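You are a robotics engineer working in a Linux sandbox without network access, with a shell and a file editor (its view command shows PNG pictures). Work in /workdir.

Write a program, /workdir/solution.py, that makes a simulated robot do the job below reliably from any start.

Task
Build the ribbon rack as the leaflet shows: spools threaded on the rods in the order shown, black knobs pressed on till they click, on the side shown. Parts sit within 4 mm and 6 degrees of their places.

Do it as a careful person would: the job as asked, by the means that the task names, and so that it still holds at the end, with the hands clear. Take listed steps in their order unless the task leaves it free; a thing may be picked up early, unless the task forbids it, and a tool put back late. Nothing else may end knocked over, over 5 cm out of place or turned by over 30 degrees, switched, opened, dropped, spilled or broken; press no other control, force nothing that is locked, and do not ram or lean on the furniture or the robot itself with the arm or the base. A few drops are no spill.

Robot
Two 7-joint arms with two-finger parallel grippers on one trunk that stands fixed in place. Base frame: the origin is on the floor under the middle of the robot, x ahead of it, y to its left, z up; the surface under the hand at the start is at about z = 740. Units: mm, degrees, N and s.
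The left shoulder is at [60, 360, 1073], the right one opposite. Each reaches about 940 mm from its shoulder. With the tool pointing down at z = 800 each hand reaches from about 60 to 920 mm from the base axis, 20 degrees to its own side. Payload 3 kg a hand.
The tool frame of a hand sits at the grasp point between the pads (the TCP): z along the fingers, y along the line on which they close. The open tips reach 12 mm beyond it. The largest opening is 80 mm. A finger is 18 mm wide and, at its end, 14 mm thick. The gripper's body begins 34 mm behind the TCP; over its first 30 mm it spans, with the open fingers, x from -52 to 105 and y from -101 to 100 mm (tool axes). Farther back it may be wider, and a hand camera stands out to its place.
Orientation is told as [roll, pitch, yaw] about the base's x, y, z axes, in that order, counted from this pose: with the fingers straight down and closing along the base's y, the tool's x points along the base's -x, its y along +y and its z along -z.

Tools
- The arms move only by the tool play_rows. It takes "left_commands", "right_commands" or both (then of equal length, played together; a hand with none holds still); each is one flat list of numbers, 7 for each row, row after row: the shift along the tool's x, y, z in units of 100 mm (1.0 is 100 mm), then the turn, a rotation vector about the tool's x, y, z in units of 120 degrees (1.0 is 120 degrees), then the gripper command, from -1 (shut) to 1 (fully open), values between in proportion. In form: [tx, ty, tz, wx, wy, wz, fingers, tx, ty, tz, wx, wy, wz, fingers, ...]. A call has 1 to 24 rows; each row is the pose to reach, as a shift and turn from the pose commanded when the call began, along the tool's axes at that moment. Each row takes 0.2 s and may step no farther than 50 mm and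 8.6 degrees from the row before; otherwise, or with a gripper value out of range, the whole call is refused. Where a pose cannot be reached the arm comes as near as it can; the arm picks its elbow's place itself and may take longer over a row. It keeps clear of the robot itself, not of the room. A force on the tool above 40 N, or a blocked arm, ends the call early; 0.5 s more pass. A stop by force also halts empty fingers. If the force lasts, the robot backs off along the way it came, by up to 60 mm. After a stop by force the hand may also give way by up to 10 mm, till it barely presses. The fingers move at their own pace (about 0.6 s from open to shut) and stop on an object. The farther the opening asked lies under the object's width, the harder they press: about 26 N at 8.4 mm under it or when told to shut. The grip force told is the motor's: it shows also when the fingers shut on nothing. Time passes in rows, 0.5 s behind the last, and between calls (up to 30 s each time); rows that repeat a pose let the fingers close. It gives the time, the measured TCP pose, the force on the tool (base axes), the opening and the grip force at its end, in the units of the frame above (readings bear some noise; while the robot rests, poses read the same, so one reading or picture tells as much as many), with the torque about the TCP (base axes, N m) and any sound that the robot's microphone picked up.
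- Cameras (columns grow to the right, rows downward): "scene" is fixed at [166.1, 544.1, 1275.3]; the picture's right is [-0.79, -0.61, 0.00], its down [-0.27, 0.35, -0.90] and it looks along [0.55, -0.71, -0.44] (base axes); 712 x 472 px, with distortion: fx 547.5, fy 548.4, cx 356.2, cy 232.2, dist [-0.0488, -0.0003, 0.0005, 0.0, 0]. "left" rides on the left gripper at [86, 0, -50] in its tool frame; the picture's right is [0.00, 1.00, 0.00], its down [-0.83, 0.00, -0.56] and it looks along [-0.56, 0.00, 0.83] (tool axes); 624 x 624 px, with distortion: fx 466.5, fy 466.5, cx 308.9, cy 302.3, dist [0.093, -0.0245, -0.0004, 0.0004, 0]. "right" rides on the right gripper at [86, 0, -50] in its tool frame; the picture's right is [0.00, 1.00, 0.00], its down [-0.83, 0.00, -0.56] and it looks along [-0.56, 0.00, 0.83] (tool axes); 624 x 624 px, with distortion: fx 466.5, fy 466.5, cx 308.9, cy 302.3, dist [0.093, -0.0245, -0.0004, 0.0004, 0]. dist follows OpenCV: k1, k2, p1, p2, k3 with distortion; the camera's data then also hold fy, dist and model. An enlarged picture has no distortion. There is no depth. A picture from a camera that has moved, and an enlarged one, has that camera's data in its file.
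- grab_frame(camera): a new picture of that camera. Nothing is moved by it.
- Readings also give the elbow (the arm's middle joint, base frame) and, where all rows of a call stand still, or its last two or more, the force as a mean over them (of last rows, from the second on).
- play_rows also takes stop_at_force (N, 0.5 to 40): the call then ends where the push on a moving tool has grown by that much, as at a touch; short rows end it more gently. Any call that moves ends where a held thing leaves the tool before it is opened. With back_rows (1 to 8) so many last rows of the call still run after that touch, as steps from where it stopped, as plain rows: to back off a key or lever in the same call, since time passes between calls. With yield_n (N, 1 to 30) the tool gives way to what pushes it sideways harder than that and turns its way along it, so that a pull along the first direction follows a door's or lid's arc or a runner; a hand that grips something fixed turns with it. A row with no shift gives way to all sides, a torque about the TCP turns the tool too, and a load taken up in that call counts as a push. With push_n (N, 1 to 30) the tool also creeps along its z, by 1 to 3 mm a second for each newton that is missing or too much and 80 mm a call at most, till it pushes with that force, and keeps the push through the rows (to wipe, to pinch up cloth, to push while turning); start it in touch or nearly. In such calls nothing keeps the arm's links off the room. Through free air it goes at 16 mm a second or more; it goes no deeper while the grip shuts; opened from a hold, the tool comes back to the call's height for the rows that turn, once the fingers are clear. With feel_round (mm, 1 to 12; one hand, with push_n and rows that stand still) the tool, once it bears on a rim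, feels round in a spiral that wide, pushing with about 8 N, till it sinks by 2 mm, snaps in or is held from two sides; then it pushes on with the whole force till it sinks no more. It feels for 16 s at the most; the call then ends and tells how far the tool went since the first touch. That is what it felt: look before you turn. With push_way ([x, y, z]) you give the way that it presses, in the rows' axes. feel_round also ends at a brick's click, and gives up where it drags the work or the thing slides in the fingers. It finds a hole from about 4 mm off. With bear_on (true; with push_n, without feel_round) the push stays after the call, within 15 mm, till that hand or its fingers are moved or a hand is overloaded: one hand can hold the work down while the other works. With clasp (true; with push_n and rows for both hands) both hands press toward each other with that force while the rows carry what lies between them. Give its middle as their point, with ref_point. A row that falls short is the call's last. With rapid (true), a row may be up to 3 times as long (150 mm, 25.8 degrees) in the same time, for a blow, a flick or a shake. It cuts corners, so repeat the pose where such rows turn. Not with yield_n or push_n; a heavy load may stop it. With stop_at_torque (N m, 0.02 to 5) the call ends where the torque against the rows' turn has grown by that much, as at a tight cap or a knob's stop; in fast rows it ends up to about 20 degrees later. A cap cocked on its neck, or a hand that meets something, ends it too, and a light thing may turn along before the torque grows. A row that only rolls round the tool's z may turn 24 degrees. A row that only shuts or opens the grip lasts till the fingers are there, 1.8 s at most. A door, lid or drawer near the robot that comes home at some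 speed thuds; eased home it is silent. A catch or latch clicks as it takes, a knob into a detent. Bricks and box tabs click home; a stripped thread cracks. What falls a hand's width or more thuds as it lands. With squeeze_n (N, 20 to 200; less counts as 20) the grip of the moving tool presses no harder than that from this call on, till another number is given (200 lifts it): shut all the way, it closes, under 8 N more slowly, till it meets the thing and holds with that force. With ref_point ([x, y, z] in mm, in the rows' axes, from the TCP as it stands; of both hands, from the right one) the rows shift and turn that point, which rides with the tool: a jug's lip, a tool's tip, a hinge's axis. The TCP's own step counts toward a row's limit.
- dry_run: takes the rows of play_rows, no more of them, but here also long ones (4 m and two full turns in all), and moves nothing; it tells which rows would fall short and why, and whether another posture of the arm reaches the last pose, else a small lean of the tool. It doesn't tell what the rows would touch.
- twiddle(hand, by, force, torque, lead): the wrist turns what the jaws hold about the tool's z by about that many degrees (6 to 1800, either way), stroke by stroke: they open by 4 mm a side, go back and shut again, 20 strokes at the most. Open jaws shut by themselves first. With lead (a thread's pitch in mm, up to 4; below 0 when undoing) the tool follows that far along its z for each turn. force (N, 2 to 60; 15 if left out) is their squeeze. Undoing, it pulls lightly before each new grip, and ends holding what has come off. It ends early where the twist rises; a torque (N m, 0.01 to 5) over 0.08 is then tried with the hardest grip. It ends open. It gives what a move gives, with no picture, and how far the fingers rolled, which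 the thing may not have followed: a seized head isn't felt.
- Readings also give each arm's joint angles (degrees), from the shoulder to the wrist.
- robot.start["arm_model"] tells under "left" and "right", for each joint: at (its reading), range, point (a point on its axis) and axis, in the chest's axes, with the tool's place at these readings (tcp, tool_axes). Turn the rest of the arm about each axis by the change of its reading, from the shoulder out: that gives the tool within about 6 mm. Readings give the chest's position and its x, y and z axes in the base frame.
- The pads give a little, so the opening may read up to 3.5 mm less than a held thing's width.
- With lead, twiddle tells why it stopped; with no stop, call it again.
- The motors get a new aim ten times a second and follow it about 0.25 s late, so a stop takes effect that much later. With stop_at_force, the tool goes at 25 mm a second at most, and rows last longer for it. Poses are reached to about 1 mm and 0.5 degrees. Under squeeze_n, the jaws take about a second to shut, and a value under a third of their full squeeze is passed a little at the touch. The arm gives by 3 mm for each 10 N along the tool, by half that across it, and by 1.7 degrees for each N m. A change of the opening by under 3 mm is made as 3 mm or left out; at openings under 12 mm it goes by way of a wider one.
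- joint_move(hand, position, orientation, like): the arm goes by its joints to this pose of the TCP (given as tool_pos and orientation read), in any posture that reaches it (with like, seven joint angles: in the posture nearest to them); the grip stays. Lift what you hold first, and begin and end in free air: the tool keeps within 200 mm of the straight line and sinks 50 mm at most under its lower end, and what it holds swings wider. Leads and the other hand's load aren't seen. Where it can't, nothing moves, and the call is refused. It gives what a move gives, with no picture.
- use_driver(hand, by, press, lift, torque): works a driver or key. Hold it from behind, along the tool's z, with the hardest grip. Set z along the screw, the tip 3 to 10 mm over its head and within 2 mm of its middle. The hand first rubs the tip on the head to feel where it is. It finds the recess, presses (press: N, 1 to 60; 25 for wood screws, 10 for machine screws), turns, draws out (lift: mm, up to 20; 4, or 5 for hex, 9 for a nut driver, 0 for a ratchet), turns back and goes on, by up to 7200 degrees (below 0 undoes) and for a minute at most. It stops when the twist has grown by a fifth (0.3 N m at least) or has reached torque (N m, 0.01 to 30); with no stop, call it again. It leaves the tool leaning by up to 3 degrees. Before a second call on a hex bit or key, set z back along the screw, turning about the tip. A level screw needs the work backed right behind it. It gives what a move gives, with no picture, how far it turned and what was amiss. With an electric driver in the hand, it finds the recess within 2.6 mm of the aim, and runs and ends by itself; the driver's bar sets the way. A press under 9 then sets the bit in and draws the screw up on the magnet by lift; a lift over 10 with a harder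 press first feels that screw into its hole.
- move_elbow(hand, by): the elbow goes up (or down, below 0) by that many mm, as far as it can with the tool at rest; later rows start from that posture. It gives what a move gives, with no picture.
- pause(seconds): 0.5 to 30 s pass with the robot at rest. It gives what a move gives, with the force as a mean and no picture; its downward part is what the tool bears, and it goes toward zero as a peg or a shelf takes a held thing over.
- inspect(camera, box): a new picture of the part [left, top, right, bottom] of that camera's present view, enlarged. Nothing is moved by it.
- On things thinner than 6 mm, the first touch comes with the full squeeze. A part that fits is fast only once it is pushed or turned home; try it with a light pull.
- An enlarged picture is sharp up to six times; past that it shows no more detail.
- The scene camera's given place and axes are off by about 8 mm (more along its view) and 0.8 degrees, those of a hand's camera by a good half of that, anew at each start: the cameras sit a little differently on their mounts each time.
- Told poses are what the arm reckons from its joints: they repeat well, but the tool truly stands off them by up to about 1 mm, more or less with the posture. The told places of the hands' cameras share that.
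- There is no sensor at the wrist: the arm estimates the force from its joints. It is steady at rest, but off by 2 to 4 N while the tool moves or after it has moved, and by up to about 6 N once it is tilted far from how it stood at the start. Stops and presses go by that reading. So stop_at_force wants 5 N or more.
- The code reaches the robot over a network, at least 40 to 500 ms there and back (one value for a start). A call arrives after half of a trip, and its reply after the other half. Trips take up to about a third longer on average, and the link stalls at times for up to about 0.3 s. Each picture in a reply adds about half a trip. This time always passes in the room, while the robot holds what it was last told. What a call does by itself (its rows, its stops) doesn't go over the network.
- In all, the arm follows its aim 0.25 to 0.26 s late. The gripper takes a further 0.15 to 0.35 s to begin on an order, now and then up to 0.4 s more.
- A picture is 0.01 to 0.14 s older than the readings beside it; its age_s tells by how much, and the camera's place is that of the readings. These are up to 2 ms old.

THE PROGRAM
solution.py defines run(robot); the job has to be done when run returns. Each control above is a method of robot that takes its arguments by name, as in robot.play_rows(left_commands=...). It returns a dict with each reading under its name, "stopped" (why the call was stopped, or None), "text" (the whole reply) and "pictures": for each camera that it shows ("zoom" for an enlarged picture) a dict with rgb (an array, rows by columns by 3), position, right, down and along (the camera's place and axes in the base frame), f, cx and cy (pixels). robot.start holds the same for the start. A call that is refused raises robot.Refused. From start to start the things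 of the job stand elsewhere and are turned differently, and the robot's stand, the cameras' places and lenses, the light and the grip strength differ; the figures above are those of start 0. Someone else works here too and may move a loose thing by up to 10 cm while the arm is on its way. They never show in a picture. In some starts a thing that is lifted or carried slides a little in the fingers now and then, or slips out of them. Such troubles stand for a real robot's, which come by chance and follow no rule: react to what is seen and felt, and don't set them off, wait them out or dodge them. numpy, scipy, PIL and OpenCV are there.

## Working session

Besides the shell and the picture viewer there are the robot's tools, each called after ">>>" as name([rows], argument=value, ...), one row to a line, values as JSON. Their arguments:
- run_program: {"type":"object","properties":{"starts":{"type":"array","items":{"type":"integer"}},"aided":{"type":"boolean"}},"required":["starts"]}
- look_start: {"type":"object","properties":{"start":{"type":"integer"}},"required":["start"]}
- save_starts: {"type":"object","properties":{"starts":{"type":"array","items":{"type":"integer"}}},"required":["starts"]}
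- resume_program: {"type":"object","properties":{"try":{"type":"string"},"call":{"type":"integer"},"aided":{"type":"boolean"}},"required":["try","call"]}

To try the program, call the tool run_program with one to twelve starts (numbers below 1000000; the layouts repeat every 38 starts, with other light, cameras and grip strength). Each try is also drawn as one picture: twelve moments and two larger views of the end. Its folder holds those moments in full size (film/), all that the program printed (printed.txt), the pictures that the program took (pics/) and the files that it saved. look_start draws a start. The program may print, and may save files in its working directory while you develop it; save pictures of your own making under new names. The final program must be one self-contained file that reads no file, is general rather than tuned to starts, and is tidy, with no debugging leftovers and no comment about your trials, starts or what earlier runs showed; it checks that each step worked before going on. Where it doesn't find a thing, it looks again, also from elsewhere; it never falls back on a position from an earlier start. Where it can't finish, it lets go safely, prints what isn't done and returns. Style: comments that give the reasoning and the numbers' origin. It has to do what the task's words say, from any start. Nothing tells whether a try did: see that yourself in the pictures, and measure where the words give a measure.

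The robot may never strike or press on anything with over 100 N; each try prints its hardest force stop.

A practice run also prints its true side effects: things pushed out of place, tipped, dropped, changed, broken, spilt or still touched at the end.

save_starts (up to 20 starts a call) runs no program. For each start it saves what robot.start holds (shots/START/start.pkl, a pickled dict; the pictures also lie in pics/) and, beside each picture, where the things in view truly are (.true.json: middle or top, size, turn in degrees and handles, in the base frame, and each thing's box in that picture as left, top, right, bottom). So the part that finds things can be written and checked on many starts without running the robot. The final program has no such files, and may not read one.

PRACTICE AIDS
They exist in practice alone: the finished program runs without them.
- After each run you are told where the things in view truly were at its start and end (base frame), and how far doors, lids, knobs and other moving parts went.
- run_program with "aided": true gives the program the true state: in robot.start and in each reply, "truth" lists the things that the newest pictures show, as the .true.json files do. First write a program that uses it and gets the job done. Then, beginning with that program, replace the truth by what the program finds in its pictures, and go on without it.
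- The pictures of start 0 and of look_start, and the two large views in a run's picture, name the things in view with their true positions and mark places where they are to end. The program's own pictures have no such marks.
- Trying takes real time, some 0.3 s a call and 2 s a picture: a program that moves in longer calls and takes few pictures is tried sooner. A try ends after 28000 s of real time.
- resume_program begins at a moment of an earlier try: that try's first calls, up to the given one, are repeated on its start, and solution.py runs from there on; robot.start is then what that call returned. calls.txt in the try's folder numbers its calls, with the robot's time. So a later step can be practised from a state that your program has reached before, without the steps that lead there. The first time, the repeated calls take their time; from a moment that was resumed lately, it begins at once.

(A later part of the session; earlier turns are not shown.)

```bash
cd /workdir && cat src/p1_geometry.py src/p2_kit.py src/p3_arm.py
```

```text
"""Builds the ribbon rack of the leaflet with two arms and their hand cameras.

The leaflet's steps: 1 the base, 2 two sides into its slots, 3 two cross rails
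into the sides' seats, 4 the upper rod, 5 the lower rod.  Each rod is threaded
where it stands in its holder, closed with a black knob, and laid in the notches
with the knob on the right, seen from the rack's low end.

Every step goes the same way: find the part by fitting its edges to a picture,
choose a grip that the arm can make at both ends of the way without touching
anything, look at how the part lies in the fingers, set it in by feel, and look
at the result.  Units are mm, degrees and N; a pose is a 4 x 4 matrix.
"""
import functools
import itertools
from collections import namedtuple
from dataclasses import dataclass, replace

import cv2
import numpy as np
from scipy.sparse.csgraph import dijkstra
from scipy.spatial import ConvexHull
from scipy.spatial.transform import Rotation


class Trouble(Exception):
    """An attempt went wrong; the caller may look again and retry."""


# --------------------------------------------------------------------------
# Poses and convex solids
# --------------------------------------------------------------------------

X_AXIS, Y_AXIS, Z_AXIS = np.eye(3)
FINGERS_DOWN = np.diag([-1.0, 1.0, -1.0, 1.0])      # the tool at orientation [0, 0, 0]


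def unit(v):
    return v / (np.linalg.norm(v, axis=-1, keepdims=True) + 1e-12)


def shift(x=0.0, y=0.0, z=0.0):
    T = np.eye(4)
    T[:3, 3] = x, y, z
    return T


def axis_rotation(axis, angle):
    """Rotation matrices about the x, y or z axis (0, 1, 2), for one angle or many (radians)."""
    i, j = (axis + 1) % 3, (axis + 2) % 3
    R = np.zeros(np.shape(angle) + (3, 3))
    R[..., axis, axis] = 1
    R[..., i, i] = R[..., j, j] = np.cos(angle)
    R[..., j, i] = np.sin(angle)
    R[..., i, j] = -R[..., j, i]
    return R


def pose(R, p=(0, 0, 0)):
    T = shift(*p)
    T[:3, :3] = R
    return T


def turn(axis, degrees):
    return pose(axis_rotation('xyz'.index(axis), np.radians(degrees)))


def twist(six):
    """The pose made of a shift and a rotation vector in degrees."""
    return pose(Rotation.from_rotvec(six[3:6], degrees=True).as_matrix(), six[:3])


def untwist(T):
    return np.r_[T[:3, 3], Rotation.from_matrix(T[:3, :3]).as_rotvec(degrees=True)]


def inv(T):
    return pose(T[:3, :3].T, -T[:3, 3] @ T[:3, :3])


def carry(T, points):
    return np.asarray(points, float) @ T[:3, :3].T + T[:3, 3]


def raised(T, height):
    return shift(z=height) @ T


def blend(start, goal, share):
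    return start @ twist(share * untwist(inv(start) @ goal))


def heading(v):
    return float(np.degrees(np.arctan2(v[1], v[0])))


def angle_between(a, b):
    return np.degrees(np.arccos(np.clip(unit(a) @ unit(b), -1, 1)))


def wrap(degrees, period=360):
    return (degrees + period / 2) % period - period / 2


def flat_pose(x, y, z, yaw):
    return shift(x, y, z) @ turn('z', yaw)


def roll_pitch_yaw(tool):
    """The tool's orientation as the robot tells it."""
    yaw = heading(-tool[:3, 0])
    R = turn('z', -yaw) @ tool @ FINGERS_DOWN
    return [heading((R[1, 1], -R[1, 2])), heading((R[0, 0], -R[2, 0])), yaw]


def axis_pose(p, axis):
    """A pose at p whose z is the given axis and whose x is level."""
    z = unit(np.asarray(axis, float))
    x = unit(np.cross(Z_AXIS, z)) if abs(z[2]) < 0.9999 else unit(X_AXIS - z[0] * z)
    return pose(np.c_[x, np.cross(z, x), z], p)


def hand_pose(p, yaw, lean=0.0):
    """Fingers down at p, the camera behind them as seen along yaw.

    A positive lean swings the fingers forward, which lowers the camera.
    """
    return flat_pose(*p, yaw) @ turn('y', -lean) @ FINGERS_DOWN


def box(xs, ys, zs):
    return np.array(list(itertools.product(xs, ys, zs)), float)


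def ring(radius, z, count=16):
    a = np.arange(count) * 2 * np.pi / count
    return np.c_[radius * np.cos(a), radius * np.sin(a), np.full(count, float(z))]


def lathe(*profile):
    return np.vstack([ring(r, z) for r, z in profile])


class Solid:
    """The convex hull of some points, kept as the planes that bound it."""

    def __init__(self, corners):
        hull = ConvexHull(corners)
        self.corners, self.faces = np.asarray(corners, float), hull.simplices
        planes = np.unique(hull.equations.round(5) + 0.0, axis=0)
        self.normals, self.offsets = planes[:, :3], planes[:, 3]
        self.middle = (self.corners.min(0) + self.corners.max(0)) / 2
        self.radius = np.linalg.norm(self.corners - self.middle, axis=1).max()

    def distance(self, points):
        """How far the points lie outside; near an edge this errs on the small side."""
        return (self.normals @ points.T + self.offsets[:, None]).max(0)

    def blocks(self, eye, points, grow=0.0):
        """Which of the lines from the eye to the points pass through the solid."""
        start = self.normals @ eye + self.offsets - grow
        rate = (points - eye) @ self.normals.T + 1e-9
        at = -start / rate
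        enter = np.where(rate < 0, at, 0).max(1)
        leave = np.where(rate > 0, at, 1).min(1)
        return np.maximum(enter, 0) < np.minimum(leave, 1)

    def tops(self, at, places):
        """The solid's height at these (x, y) when it has this pose; -inf beside it."""
        normals = self.normals @ at[:3, :3].T
        upward = normals[:, 2] + 1e-9
        bounds = (normals @ at[:3, 3] - self.offsets - places @ normals[:, :2].T) / upward
        top, bottom = bounds[..., upward > 0].min(-1), bounds[..., upward < 0].max(-1)
        return np.where(top > bottom, top, -np.inf)

    def skin(self, spacing):
        """Points that cover the surface about so far apart."""
        found = [self.corners]
        for a, b, c in self.corners[self.faces]:
            n = int(2 * max(map(np.linalg.norm, (a - b, b - c, c - a))) / spacing) + 1
            i, j = np.triu_indices(n + 1)
            found.append(a + np.outer(i, b - a) / n + np.outer(j - i, c - a) / n)
        found = np.vstack(found)
        first = np.unique(np.round(found / spacing), axis=0, return_index=True)[1]
        return np.vstack([self.corners, found[first]])


# --------------------------------------------------------------------------
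# The kit and the room.  All sizes were measured in enlarged pictures.
# --------------------------------------------------------------------------

BENCH_Z, MAT_Z = 740.0, 749.0
# The mat's frame: its origin lies on the mat midway between the sides' stands,
# x points to the back wall, y to the left.
MAT_X, MAT_Y = (-236.0, 104.0), (-377.5, 379.5)
BENCH_FRONT = -285.0
STANDS = (138.0, -138.0)                       # y of the stands that hold the sides
HOLDERS = ((-180.0, 110.0), (-180.0, -110.0))  # the blocks in which the rods stand

# The base's frame, which is the rack's: x toward the tall end, y to the left.
SLOT_Y, SLOT_FLOOR, BASE_TOP = 62.25, 4.0, 18.0
# A side's upper outline as (x, height over its foot).  The rail seats are 13 wide
# and 8 deep; the rods' notches are U-shaped and widen at the mouth.
SIDE_OUTLINE = [(-90, 45), (-82.5, 45), (-82.5, 37), (-69.5, 37), (-69.5, 45), (-62, 45),
                (-49, 66), (-41, 66), (-37.5, 61), (-37.5, 49), (-34.5, 44), (-25.5, 44),
                (-22.5, 49), (-22.5, 61), (-19, 66), (-8, 70), (9, 111), (19, 111),
                (22.5, 106), (22.5, 94), (25.5, 89), (34.5, 89), (37.5, 94), (37.5, 106),
                (41, 111), (51, 113), (62, 125), (69.5, 125), (69.5, 117), (82.5, 117),
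                (82.5, 125), (90, 125)]
# A rail's outline, with the notches that go over the sides.
RAIL_OUTLINE = [(-80, 0), (-68.5, 0), (-68.5, 6), (-55.5, 6), (-55.5, 0), (55.5, 0), (55.5, 6),
                (68.5, 6), (68.5, 0), (80, 0), (80, 20), (-80, 20)]
# The leaflet's order, from the rod's wooden head to the black knob.
SPOOL_ORDER = {'upper': ('blue', 'purple', 'pink', 'white', 'black'),
               'lower': ('red', 'orange', 'yellow', 'green', 'teal')}

# Turned parts as (radius, z).  A knob is shaped like the rod's own head; z runs from
# its closed end to the flange with the socket.
KNOB_PROFILE = [(0, 0), (9, 0), (12, 2.5), (12, 12.5), (7, 14.5), (7, 28.5), (11, 30.5),
                (11, 32), (0, 32)]
ROD_PROFILE = KNOB_PROFILE[:-1] + [(5, 32), (5, 144.5), (3.5, 146), (0, 146)]
KNOB_LENGTH, ROD_LENGTH = 32.0, 146.0
LOADED_LENGTH = 167.0          # knob home: the two necks then lie as far apart as the slots
SPOOL_RADIUS, SPOOL_HEIGHT = 28.0, 20.0
SPOOL_RINGS = (6.1, 11.1, 22.8, 28.0)   # hole, card, coloured label, card

# The parts' places in the rack's frame.  A rail sinks into a seat by its own notch's 6 mm,
# and a rod's knob goes to the right, which is -y.
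SIDE_PLACES = {'right': shift(0, -SLOT_Y, SLOT_FLOOR), 'left': shift(0, SLOT_Y, SLOT_FLOOR)}
RAIL_PLACES = {which: flat_pose(x, 0, SLOT_FLOOR + seat - 6, 90)
               for which, x, seat in (('rear', 76, 117), ('front', -76, 37))}
ROD_PLACES = {which: shift(x, LOADED_LENGTH / 2, SLOT_FLOOR + height) @ turn('x', 90)
              for which, x, height in (('upper', 30, 95), ('lower', -30, 50))}
KNOB_PLACE = shift(z=LOADED_LENGTH) @ turn('x', 180)      # in its rod's frame


def side_slab(x0, x1, *tops):
    """A convex piece of a side between x0 and x1 under the given upper corners."""
    return [(x, y, z) for x, z in ((x0, 0), (x1, 0), *tops) for y in (-6, 6)]


def heap(*outline):
    """A crumpled cloth beside the mat: low at its hem, higher within."""
    middle = np.mean(outline, 0)
    return [(*(middle + (corner - middle) * size), z) for corner in outline
            for size, z in ((1, -20), (1, 8), (0.75, 35))]


SOLIDS = {kind: [Solid(corners) for corners in pieces] for kind, pieces in {
    'base': [box((-102, 102), (-85, 85), (0, BASE_TOP))],
    'side': [side_slab(-90, -62, (-90, 45), (-62, 45)),
             side_slab(-62, -8, (-62, 45), (-49, 66), (-8, 70)),
             side_slab(-8, 51, (-8, 70), (9, 111), (51, 113)),
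             side_slab(51, 90, (51, 113), (62, 125), (90, 125))],
    'rail': [box((-80, 80), (-6, 6), (0, 20))],
    'spool': [lathe((SPOOL_RADIUS, -10), (SPOOL_RADIUS, 10))],
    'knob': [lathe(*KNOB_PROFILE[1:5]), lathe(*KNOB_PROFILE[4:6]), lathe(*KNOB_PROFILE[5:8])],
    'rod': [lathe(*ROD_PROFILE[1:5]), lathe(*ROD_PROFILE[4:6]), lathe(*ROD_PROFILE[5:8]),
            lathe(*ROD_PROFILE[8:11])],
    'loaded rod': [lathe((12, 0), (12, LOADED_LENGTH)),
                   lathe((SPOOL_RADIUS, 32), (SPOOL_RADIUS, 135))],
    'stand': [box((-99, 99), (-17.3, 17.3), (0, 12))],
    'holder': [box((-24, 24), (-24, 24), (0, 9))],
    'mat': [box(MAT_X, MAT_Y, (-30, 0))],
    'bench': [box((-900, 300), (-900, 900), (-60, BENCH_Z - MAT_Z))],
    'room': [box((102, 300), (-475, 475), (76, 106)),                    # the leaflet's ledge
             [(x, y, z) for x, z in ((121, 100), (193, 390), (300, 390), (300, 100))
              for y in (-475, 475)],                                     # leaflets
             box((195, 300), (-600, 600), (-60, 900)),                   # back wall
             box((0, 300), (-600, 600), (515, 900)),                     # shelf with its lamp
             box((-340, 300), (-900, -565), (-60, 1200)),                # cabinet
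             box((-340, 300), (565, 900), (-60, 1200))],                 # left wall
    'unseen': [box((-260, 120), (-420, 420), (-60, 160))],
    'elbow room': [box((-110, 110), (-110, 110), (-110, 110))],
    'over the rack': [box((-125, 125), (-105, 105), (-900, 900))],
    'before the mat': [box((-900, -225), (-900, 900), (-900, 900))],
    'cloths': [heap((-105, 452), (-65, 402), (50, 422), (90, 490), (75, 560), (-40, 600)),
               heap((-95, -390), (-30, -387), (25, -397), (62, -415), (72, -450), (40, -570),
                    (-230, -570), (-230, -440))],
}.items()}
# The mat as it is laid out at the start.
SOLIDS['layout'] = [Solid(solid.corners + (0, y, 0))
                    for solid in SOLIDS['side'] + SOLIDS['stand'] for y in STANDS]
BOARDS, SMALL_PARTS = ('side', 'rail'), ('spool', 'rail', 'knob')
SKINS = {kind: np.vstack([solid.skin(6) for solid in SOLIDS[kind]])
         for kind in ('side', 'loaded rod', *SMALL_PARTS)}


def middle_of(kind):
    corners = np.vstack([solid.corners for solid in SOLIDS[kind]])
    return (corners.min(0) + corners.max(0)) / 2


def resting(kind, point, yaw, roll=0):
    """The pose of a part that lies with its middle over the point; unrolled, a board stands."""
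    T = turn('y', 90 * (kind in ('knob', 'loaded rod'))) @ turn('x', roll) @ shift(*-middle_of(kind))
    return flat_pose(*point, yaw) @ raised(T, -carry(T, SKINS[kind])[:, 2].min())


class Thing:
    """Something whose shape is known, with its pose as last seen."""

    def __init__(self, kind, at, name=None):
        self.kind, self.name = kind, name or kind
        self.carrier = None      # the part that it is built on, or the arm that holds it
        self.place = at          # its pose on the carrier, or else in the room
        self.witnesses = []      # the views that showed how it lies, if it lies askew
        self.haunts = {}         # the poses that it was taken from and is bound for

    @property
    def at(self):
        return self.carrier.at @ self.place if self.carrier else self.place

    @at.setter
    def at(self, T):
        self.place = inv(self.carrier.at) @ T if self.carrier else T

    def join(self, carrier):
        """From now on it moves with the carrier; with None it is loose again."""
        at = self.at
        self.carrier, self.witnesses = carrier, []
        self.at = at

    @property
    def solids(self):
        return SOLIDS[self.kind]

    @property
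    def middle(self):
        return carry(self.at, middle_of(self.kind))

    @property
    def skin(self):
        return carry(self.at, SKINS[self.kind])

    def is_at(self, wanted, distance, angle):
        """Is it within so many mm and degrees of this pose, or of one that looks the same?"""
        T = inv(wanted) @ self.at
        x, z = angle_between(T[:3, 0], X_AXIS), angle_between(T[:3, 2], Z_AXIS)
        slant = {'side': max(x, z), 'rail': max(min(x, 180 - x), z),
                 'spool': min(z, 180 - z)}.get(self.kind, z)
        middle = middle_of(self.kind)
        return np.linalg.norm(carry(T, middle) - middle) < distance and slant < angle


def clearance(points, radii, things, enough=40.0):
    """The smallest gap between some balls (radius 0 for points) and the things."""
    middle = (points.min(0) + points.max(0)) / 2
    spread = np.linalg.norm(points.max(0) - middle) + np.max(radii)
    gap = enough
    for thing in things:
        back, local = inv(thing.at), None
        centre = carry(back, middle)
        for solid in thing.solids:
            if (solid.normals @ centre + solid.offsets).max() - spread < gap:
                local = carry(back, points) if local is None else local
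                gap = min(gap, (solid.distance(local) - radii).min())
    return gap


# --------------------------------------------------------------------------
# An arm: its shape, its postures and its moves
# --------------------------------------------------------------------------

# The links with all joints at zero, as arm_model gives them: shoulder to elbow,
# elbow to wrist, wrist to TCP.  The joints turn about z, y, z, y, z, y, z.
UPPER_ARM = np.array([82.5, 0, 316])
FOREARM = np.array([-82.5, 0, 384])
WRIST_TO_TCP = np.array([-88.0, 0, 207])
STRETCHED = 27.0      # the elbow's reading at which the arm is straight and loses a direction

# The hand in the tool's frame, from the robot's description and pictures of the hand.
SOLIDS['finger'] = [
    Solid(box((-9, 9), (0, 14), (-7, 12))),
    Solid(np.vstack([box((-9, 9), (4, 14), (-7,)), box((-11, 11), (4, 26), (-24, -34))]))]
FINGER_SKIN = np.vstack([solid.skin(4) for solid in SOLIDS['finger']])
SOLIDS['hand'] = [Solid(corners) for corners in (
    np.vstack([box((-21, 21), (-101, 101), (-34,)), box((-32, 32), (-103, 103), (-80, -126))]),
    box((-52, -20), (-19, 19), (-41, -84)),
    [(x, y, z) for x, z in ((106, -50), (92, -44), (73, -62), (86, -84), (108, -70), (25, -104),
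                            (25, -86)) for y in (-18, 18)])]
HAND_SKIN = np.vstack([solid.skin(8) for solid in SOLIDS['hand']])
# The camera in the tool's frame: x to the picture's right, y down, z along its view.
CAMERA = shift(86, 0, -50) @ turn('y', -34.2) @ turn('z', 90)
OPEN = 80.0
HAND_BALLS = 5
TRUNK_FRONT = 130.0


def finger_skin(gap):
    right = FINGER_SKIN + [0, gap / 2, 0]
    return np.vstack([right, right * [1, -1, 1]])


def hand_things(tool, gap):
    """The two fingers and the hand's body."""
    return ([Thing('finger', tool @ turn('z', half) @ shift(y=gap / 2)) for half in (0, 180)]
            + [Thing('hand', tool)])


def hand_clearance(tool, gap, things):
    return min(clearance(carry(tool, skin), 0, things) for skin in (finger_skin(gap), HAND_SKIN))


class Link:
    """Passes calls on to the robot and keeps the sounds that come with any reply."""

    def __init__(self, robot):
        self.robot, self.start, self.Refused = robot, robot.start, robot.Refused
        self.heard = []

    def call(self, name, **arguments):
        reply = getattr(self.robot, name)(**arguments)
        if reply.get('heard'):
            self.heard.append(str(reply['heard']))
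        return reply


class Arm:
    def __init__(self, robot, side):
        self.robot, self.side = robot, side
        model = robot.start['arm_model'][side]
        self.shoulder = np.add(robot.start['chest position'], model['point'][0])
        self.limits = np.array(model['range'])
        sign = np.sign(model['axis'][0][2])      # the left arm's z joints count the other way
        self.signs = np.array([sign, 1, sign, 1, sign, 1, sign])
        self.note(robot.start)
        self.asked_gap = OPEN
        self.partner = None          # the other arm
        self.held = None             # the thing in the fingers
        self.held_gap = 0.0          # the opening when the fingers had shut on it
        self.grip = None             # the grip by which it was taken
        self.mount = np.zeros(6)     # how the camera truly sits against its told place
        self.offsets = []            # the TCP as pictures tell it, less the TCP as moves tell it
        self.outward = np.sign(self.shoulder[1])
        self.parked = self.posture_over(300 * self.outward)

    # ---- readings

    def note(self, reading, aim=None):
        """Rows count from the last aim; where that was not reached, from the hand's own pose."""
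        self.reading = reading
        R = Rotation.from_euler('xyz', reading[self.side + '_orientation'], degrees=True)
        self.tool = pose(R.as_matrix(), reading[self.side + '_tool_pos']) @ FINGERS_DOWN
        short = reading['stopped'] or any('out of reach' in key for key in reading)
        self.aim = self.tool if aim is None or short else aim

    @property
    def joints(self):
        return np.array(self.reading[self.side + '_joint angles'])

    @property
    def gap(self):
        return self.reading[self.side + '_finger_gap']

    @property
    def at(self):
        return self.tool

    @property
    def hand(self):
        return hand_things(self.tool, self.gap)

    @property
    def present_grip(self):
        """The grip as it is after any sliding, and as it will be let go."""
        return replace(self.grip, tool=inv(self.held.place)).for_letting_go

    @property
    def caution(self):
        """Margins are planned twice as wide as needed, so that a part once taken can be placed."""
        return 0.5 if self.held else 1.0

    @property
    def has_dropped(self):
        """The fingers shut further when what they held has gone."""
        return self.held is not None and self.gap < self.held_gap - 5

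    def check_grip(self):
        if self.has_dropped or self.held and 'left the tool' in str(self.reading['stopped']):
            raise Trouble(f'the {self.held.name} has slipped out of the {self.side} hand')

    # ---- kinematics

    def links(self, joints):
        """The tool's pose, and each joint's frame and a point on its axis."""
        frames, R = [], np.eye(3)
        for i, angle in enumerate(np.radians(joints * self.signs)):
            R = R @ axis_rotation(1 if i % 2 else 2, angle)
            frames.append(R)
        elbow = self.shoulder + frames[2] @ UPPER_ARM
        wrist = elbow + frames[3] @ FOREARM
        tcp = wrist + frames[5] @ WRIST_TO_TCP
        return pose(R, tcp), frames, np.array([self.shoulder] * 3 + [elbow, wrist, wrist, tcp])

    def balls(self, joints):
        """Balls (centres, radii) that cover the arm and, last, the hand."""
        tool, frames, points = self.links(joints)
        elbow, wrist = points[3], points[4]
        # The forearm's last third is a plate on the wrist's inner side, and a handle stands
        # off the flange.
        plate = [(0, -y * self.outward, z, radius) for y, z, radius in (
            (20, -180, 62), (65, -120, 52), (75, -60, 52), (75, 0, 55), (0, 0, 60))]
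        parts = [(elbow, frames[3], [(0, 0, 0, 80), (-82, 0, 60, 65), (-82, 0, 140, 62)]),
                 (wrist, frames[4], plate),
                 (tool[:3, 3], tool[:3, :3], [(0, 0, -140, 50), (0, 0, -180, 50), (0, 0, -220, 54),
                                              (0, 0, -245, 50), (0, -65, -135, 32)]),
                 (tool[:3, 3], tool[:3, :3], [(0, -60, -80, 65), (0, 60, -80, 65), (0, 0, -80, 65),
                                              (80, 0, -70, 40), (0, 0, -10, 65)])]
        centres = np.vstack([p + np.array(balls)[:, :3] @ R.T for p, R, balls in parts])
        return centres, np.concatenate([np.array(balls)[:, 3] for _, _, balls in parts])

    def within_limits(self, joints):
        return ((joints > self.limits[:, 0] + 4 * self.caution).all(-1)
                & (joints < self.limits[:, 1] - 4 * self.caution).all(-1)
                & (joints[..., 3] > STRETCHED + 11 * self.caution))

    def awkwardness(self, joints):
        """Low for an upright elbow, far from the joints' ends and from singular postures."""
        def short(value, wanted):
            return np.clip(1 - value / wanted, 0, None) ** 2
        room = np.minimum(joints - self.limits[:, 0], self.limits[:, 1] - joints)
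        return (4 * short(room, 25).sum(-1) + 4 * short(joints[..., 3] - STRETCHED, 35)
                + 4 * short(np.abs(joints[..., 5]), 30)
                + (joints[..., 2] / 70) ** 2 + (joints[..., 4] / 160) ** 2)

    def postures(self, tool):
        """All postures that reach the pose, the least awkward first.

        With the last joint fixed the wrist's place is known, which gives the elbow's bend;
        the other joints follow in closed form, in two ways each for wrist and shoulder.
        """
        q7 = np.radians(np.arange(*self.limits[6], 1.5)) * self.signs[6]
        R6 = tool[:3, :3] @ axis_rotation(2, -q7)
        reach = tool[:3, 3] - R6 @ WRIST_TO_TCP - self.shoulder
        upper, fore = np.linalg.norm(UPPER_ARM), np.linalg.norm(FOREARM)
        straight = np.radians(angle_between(UPPER_ARM, FOREARM))
        with np.errstate(invalid='ignore'):
            q4 = straight + np.arccos(((reach ** 2).sum(1) - upper ** 2 - fore ** 2) / (2 * upper * fore))
            in4 = axis_rotation(1, -q4) @ UPPER_ARM + FOREARM
            in6 = np.einsum('nji,nj->ni', R6, reach)
            first = np.arcsin(-in6[:, 1] / in4[:, 0])
        found = []
        for q5, flip in itertools.product((first, np.pi - first), (1, -1)):
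            q6 = np.arctan2(in4[:, 0] * np.cos(q5), in4[:, 2]) - np.arctan2(in6[:, 0], in6[:, 2])
            R3 = R6 @ axis_rotation(1, -q6) @ axis_rotation(2, -q5) @ axis_rotation(1, -q4)
            q1 = np.arctan2(flip * R3[:, 1, 2], flip * R3[:, 0, 2])
            q2 = flip * np.arccos(np.clip(R3[:, 2, 2], -1, 1))
            q3 = np.arctan2(flip * R3[:, 2, 1], -flip * R3[:, 2, 0])
            found.append(np.c_[wrap(np.degrees(np.c_[q1, q2, q3, q4, q5, q6])), np.degrees(q7)])
        found = np.vstack(found) * self.signs
        found = found[self.within_limits(found)]
        return found[np.argsort(self.awkwardness(found))]

    def posture_over(self, y):
        """A resting posture: the hand at this y, drawn back above the bench's front edge."""
        return self.postures(hand_pose((450, y, 1030), 0))[0]

    def choices(self, tool, near, count=5):
        """A few postures for the pose that differ well, easy ones near the given one first."""
        found = self.postures(tool)
        found = found[np.argsort(self.awkwardness(found) + (((found - near) / 150) ** 2).sum(1))]
        for _ in range(count):
            if len(found):
                yield found[0]
                found = found[np.abs(found - found[0]).max(1) > 20]

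    def follow(self, joints, goal):
        """The posture in which straight rows from these joints arrive, or None.

        The robot's own solver moves the joints about as little as it can, and so does this.
        """
        for _ in range(40):
            tool, frames, points = self.links(joints)
            error = untwist(inv(tool) @ goal)
            size = max(np.linalg.norm(error[:3]) / 30, np.linalg.norm(error[3:]) / 8)
            if size < 0.005:
                return joints if self.within_limits(joints) else None
            axes = np.array([R[:, 1 if i % 2 else 2] for i, R in enumerate(frames)])
            axes *= self.signs[:, None]
            rates = np.c_[np.radians(np.cross(axes, tool[:3, 3] - points)) @ tool[:3, :3],
                          axes @ tool[:3, :3]]
            step = np.linalg.lstsq(rates.T, error / max(size, 1), rcond=None)[0]
            joints = joints + step / max(np.abs(step).max() / 10, 1)
        return None

    # ---- moves

    def rows(self, poses, **options):
        """One call that leads through the poses.  Returns why it stopped early, or None."""
        ways = np.array([untwist(inv(self.aim) @ T) for T in poses]) / np.repeat([100, 120], 3)
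        rows = np.c_[ways, np.full(len(ways), 2 * self.asked_gap / OPEN - 1)]
        commands = {self.side + '_commands': rows.ravel().tolist()}
        self.note(self.robot.call('play_rows', **commands, **options), poses[-1])
        log('  rows', self.side, self.tool[:3, 3].round(1), 'err', untwist(inv(poses[-1]) @ self.tool).round(1), 'F', np.array(self.reading[self.side + '_force']), 'gap', self.gap, self.joints.round().astype(int), options or '', extras(self.reading))  #DBG
        self.check_grip()
        return self.reading['stopped']

    def play(self, goal, step=45.0, turn_step=8.0, rest=0, **options):
        """Straight rows to a pose, and so many that rest there.  Returns as rows does."""
        while True:
            start, before = self.aim, self.tool
            length, angle = np.linalg.norm(untwist(inv(start) @ goal).reshape(2, 3), axis=1)
            count = int(max(length / step, angle / turn_step)) + 1
            poses = [blend(start, goal, k / count) for k in range(1, min(count, 24 - rest) + 1)]
            stopped = self.rows(poses + poses[-1:] * rest, **options)
            if stopped or len(poses) == count:
                return stopped
            if np.abs(untwist(inv(before) @ self.tool)).max() < 1:
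                return 'out of reach'

    def glide(self, goal, **options):
        """A straight move that is meant to touch nothing."""
        stopped = self.play(goal, **options)
        if stopped or np.linalg.norm(self.tool[:3, 3] - goal[:3, 3]) > 5:
            raise Trouble(f'the {self.side} hand did not get through: {stopped or "out of reach"}')

    def set_fingers(self, gap):
        """Only the fingers move; such a row lasts till they are there."""
        self.asked_gap = float(np.clip(gap, 0, OPEN))
        self.note(self.robot.call(
            'play_rows', **{self.side + '_commands': [0.0] * 6 + [2 * self.asked_gap / OPEN - 1]}), self.aim)
        log('  fingers', self.side, gap, '->', self.gap, 'grip', self.reading[self.side + '_grasp_force'], 'F', np.array(self.reading[self.side + '_force']), extras(self.reading))  #DBG

    def wait(self, seconds):
        self.note(self.robot.call('pause', seconds=seconds), self.aim)

    def look(self):
        """A picture from the hand's camera; an enlarged one is free of distortion."""
        reply = self.robot.call('inspect', camera=self.side, box=[0, 0, 624, 624])
        picture = reply['pictures']['zoom']
        # The camera's told pose is finer than the tool's, but stands off it by a fixed bit.
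        axes = Rotation.from_matrix(np.c_[picture['right'], picture['down'], picture['along']])
        seen = pose(axes.as_matrix(), picture['position']) @ inv(CAMERA)
        self.offsets.append(seen[:3, 3] - self.reading[self.side + '_tool_pos'])
        self.tool = shift(*-np.median(self.offsets, 0)) @ seen
        save_view(self, reply)  #DBG
        return View(self, picture)

    def swing(self, joints):
        """A move by the joints to a posture.  Tells whether the robot took it on."""
        tool = self.links(joints)[0]
        try:
            self.note(self.robot.call(
                'joint_move', hand=self.side, position=tool[:3, 3].tolist(),
                orientation=roll_pitch_yaw(tool), like=joints.tolist()), tool)
        except self.robot.Refused:
            log('  swing REFUSED', self.side, joints.round())  #DBG
            return False
        log('  swing', self.side, self.tool[:3, 3].round(1), 'err', untwist(inv(tool) @ self.tool).round(1), 'gap', self.gap, self.joints.round().astype(int), 'dq', np.abs(self.joints - joints).max().round(1), 't', self.reading['t'], extras(self.reading))  #DBG
        self.check_grip()
        if self.reading['stopped']:
            raise Trouble(f'the {self.side} arm was stopped: {self.reading["stopped"]}')
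        return True
```

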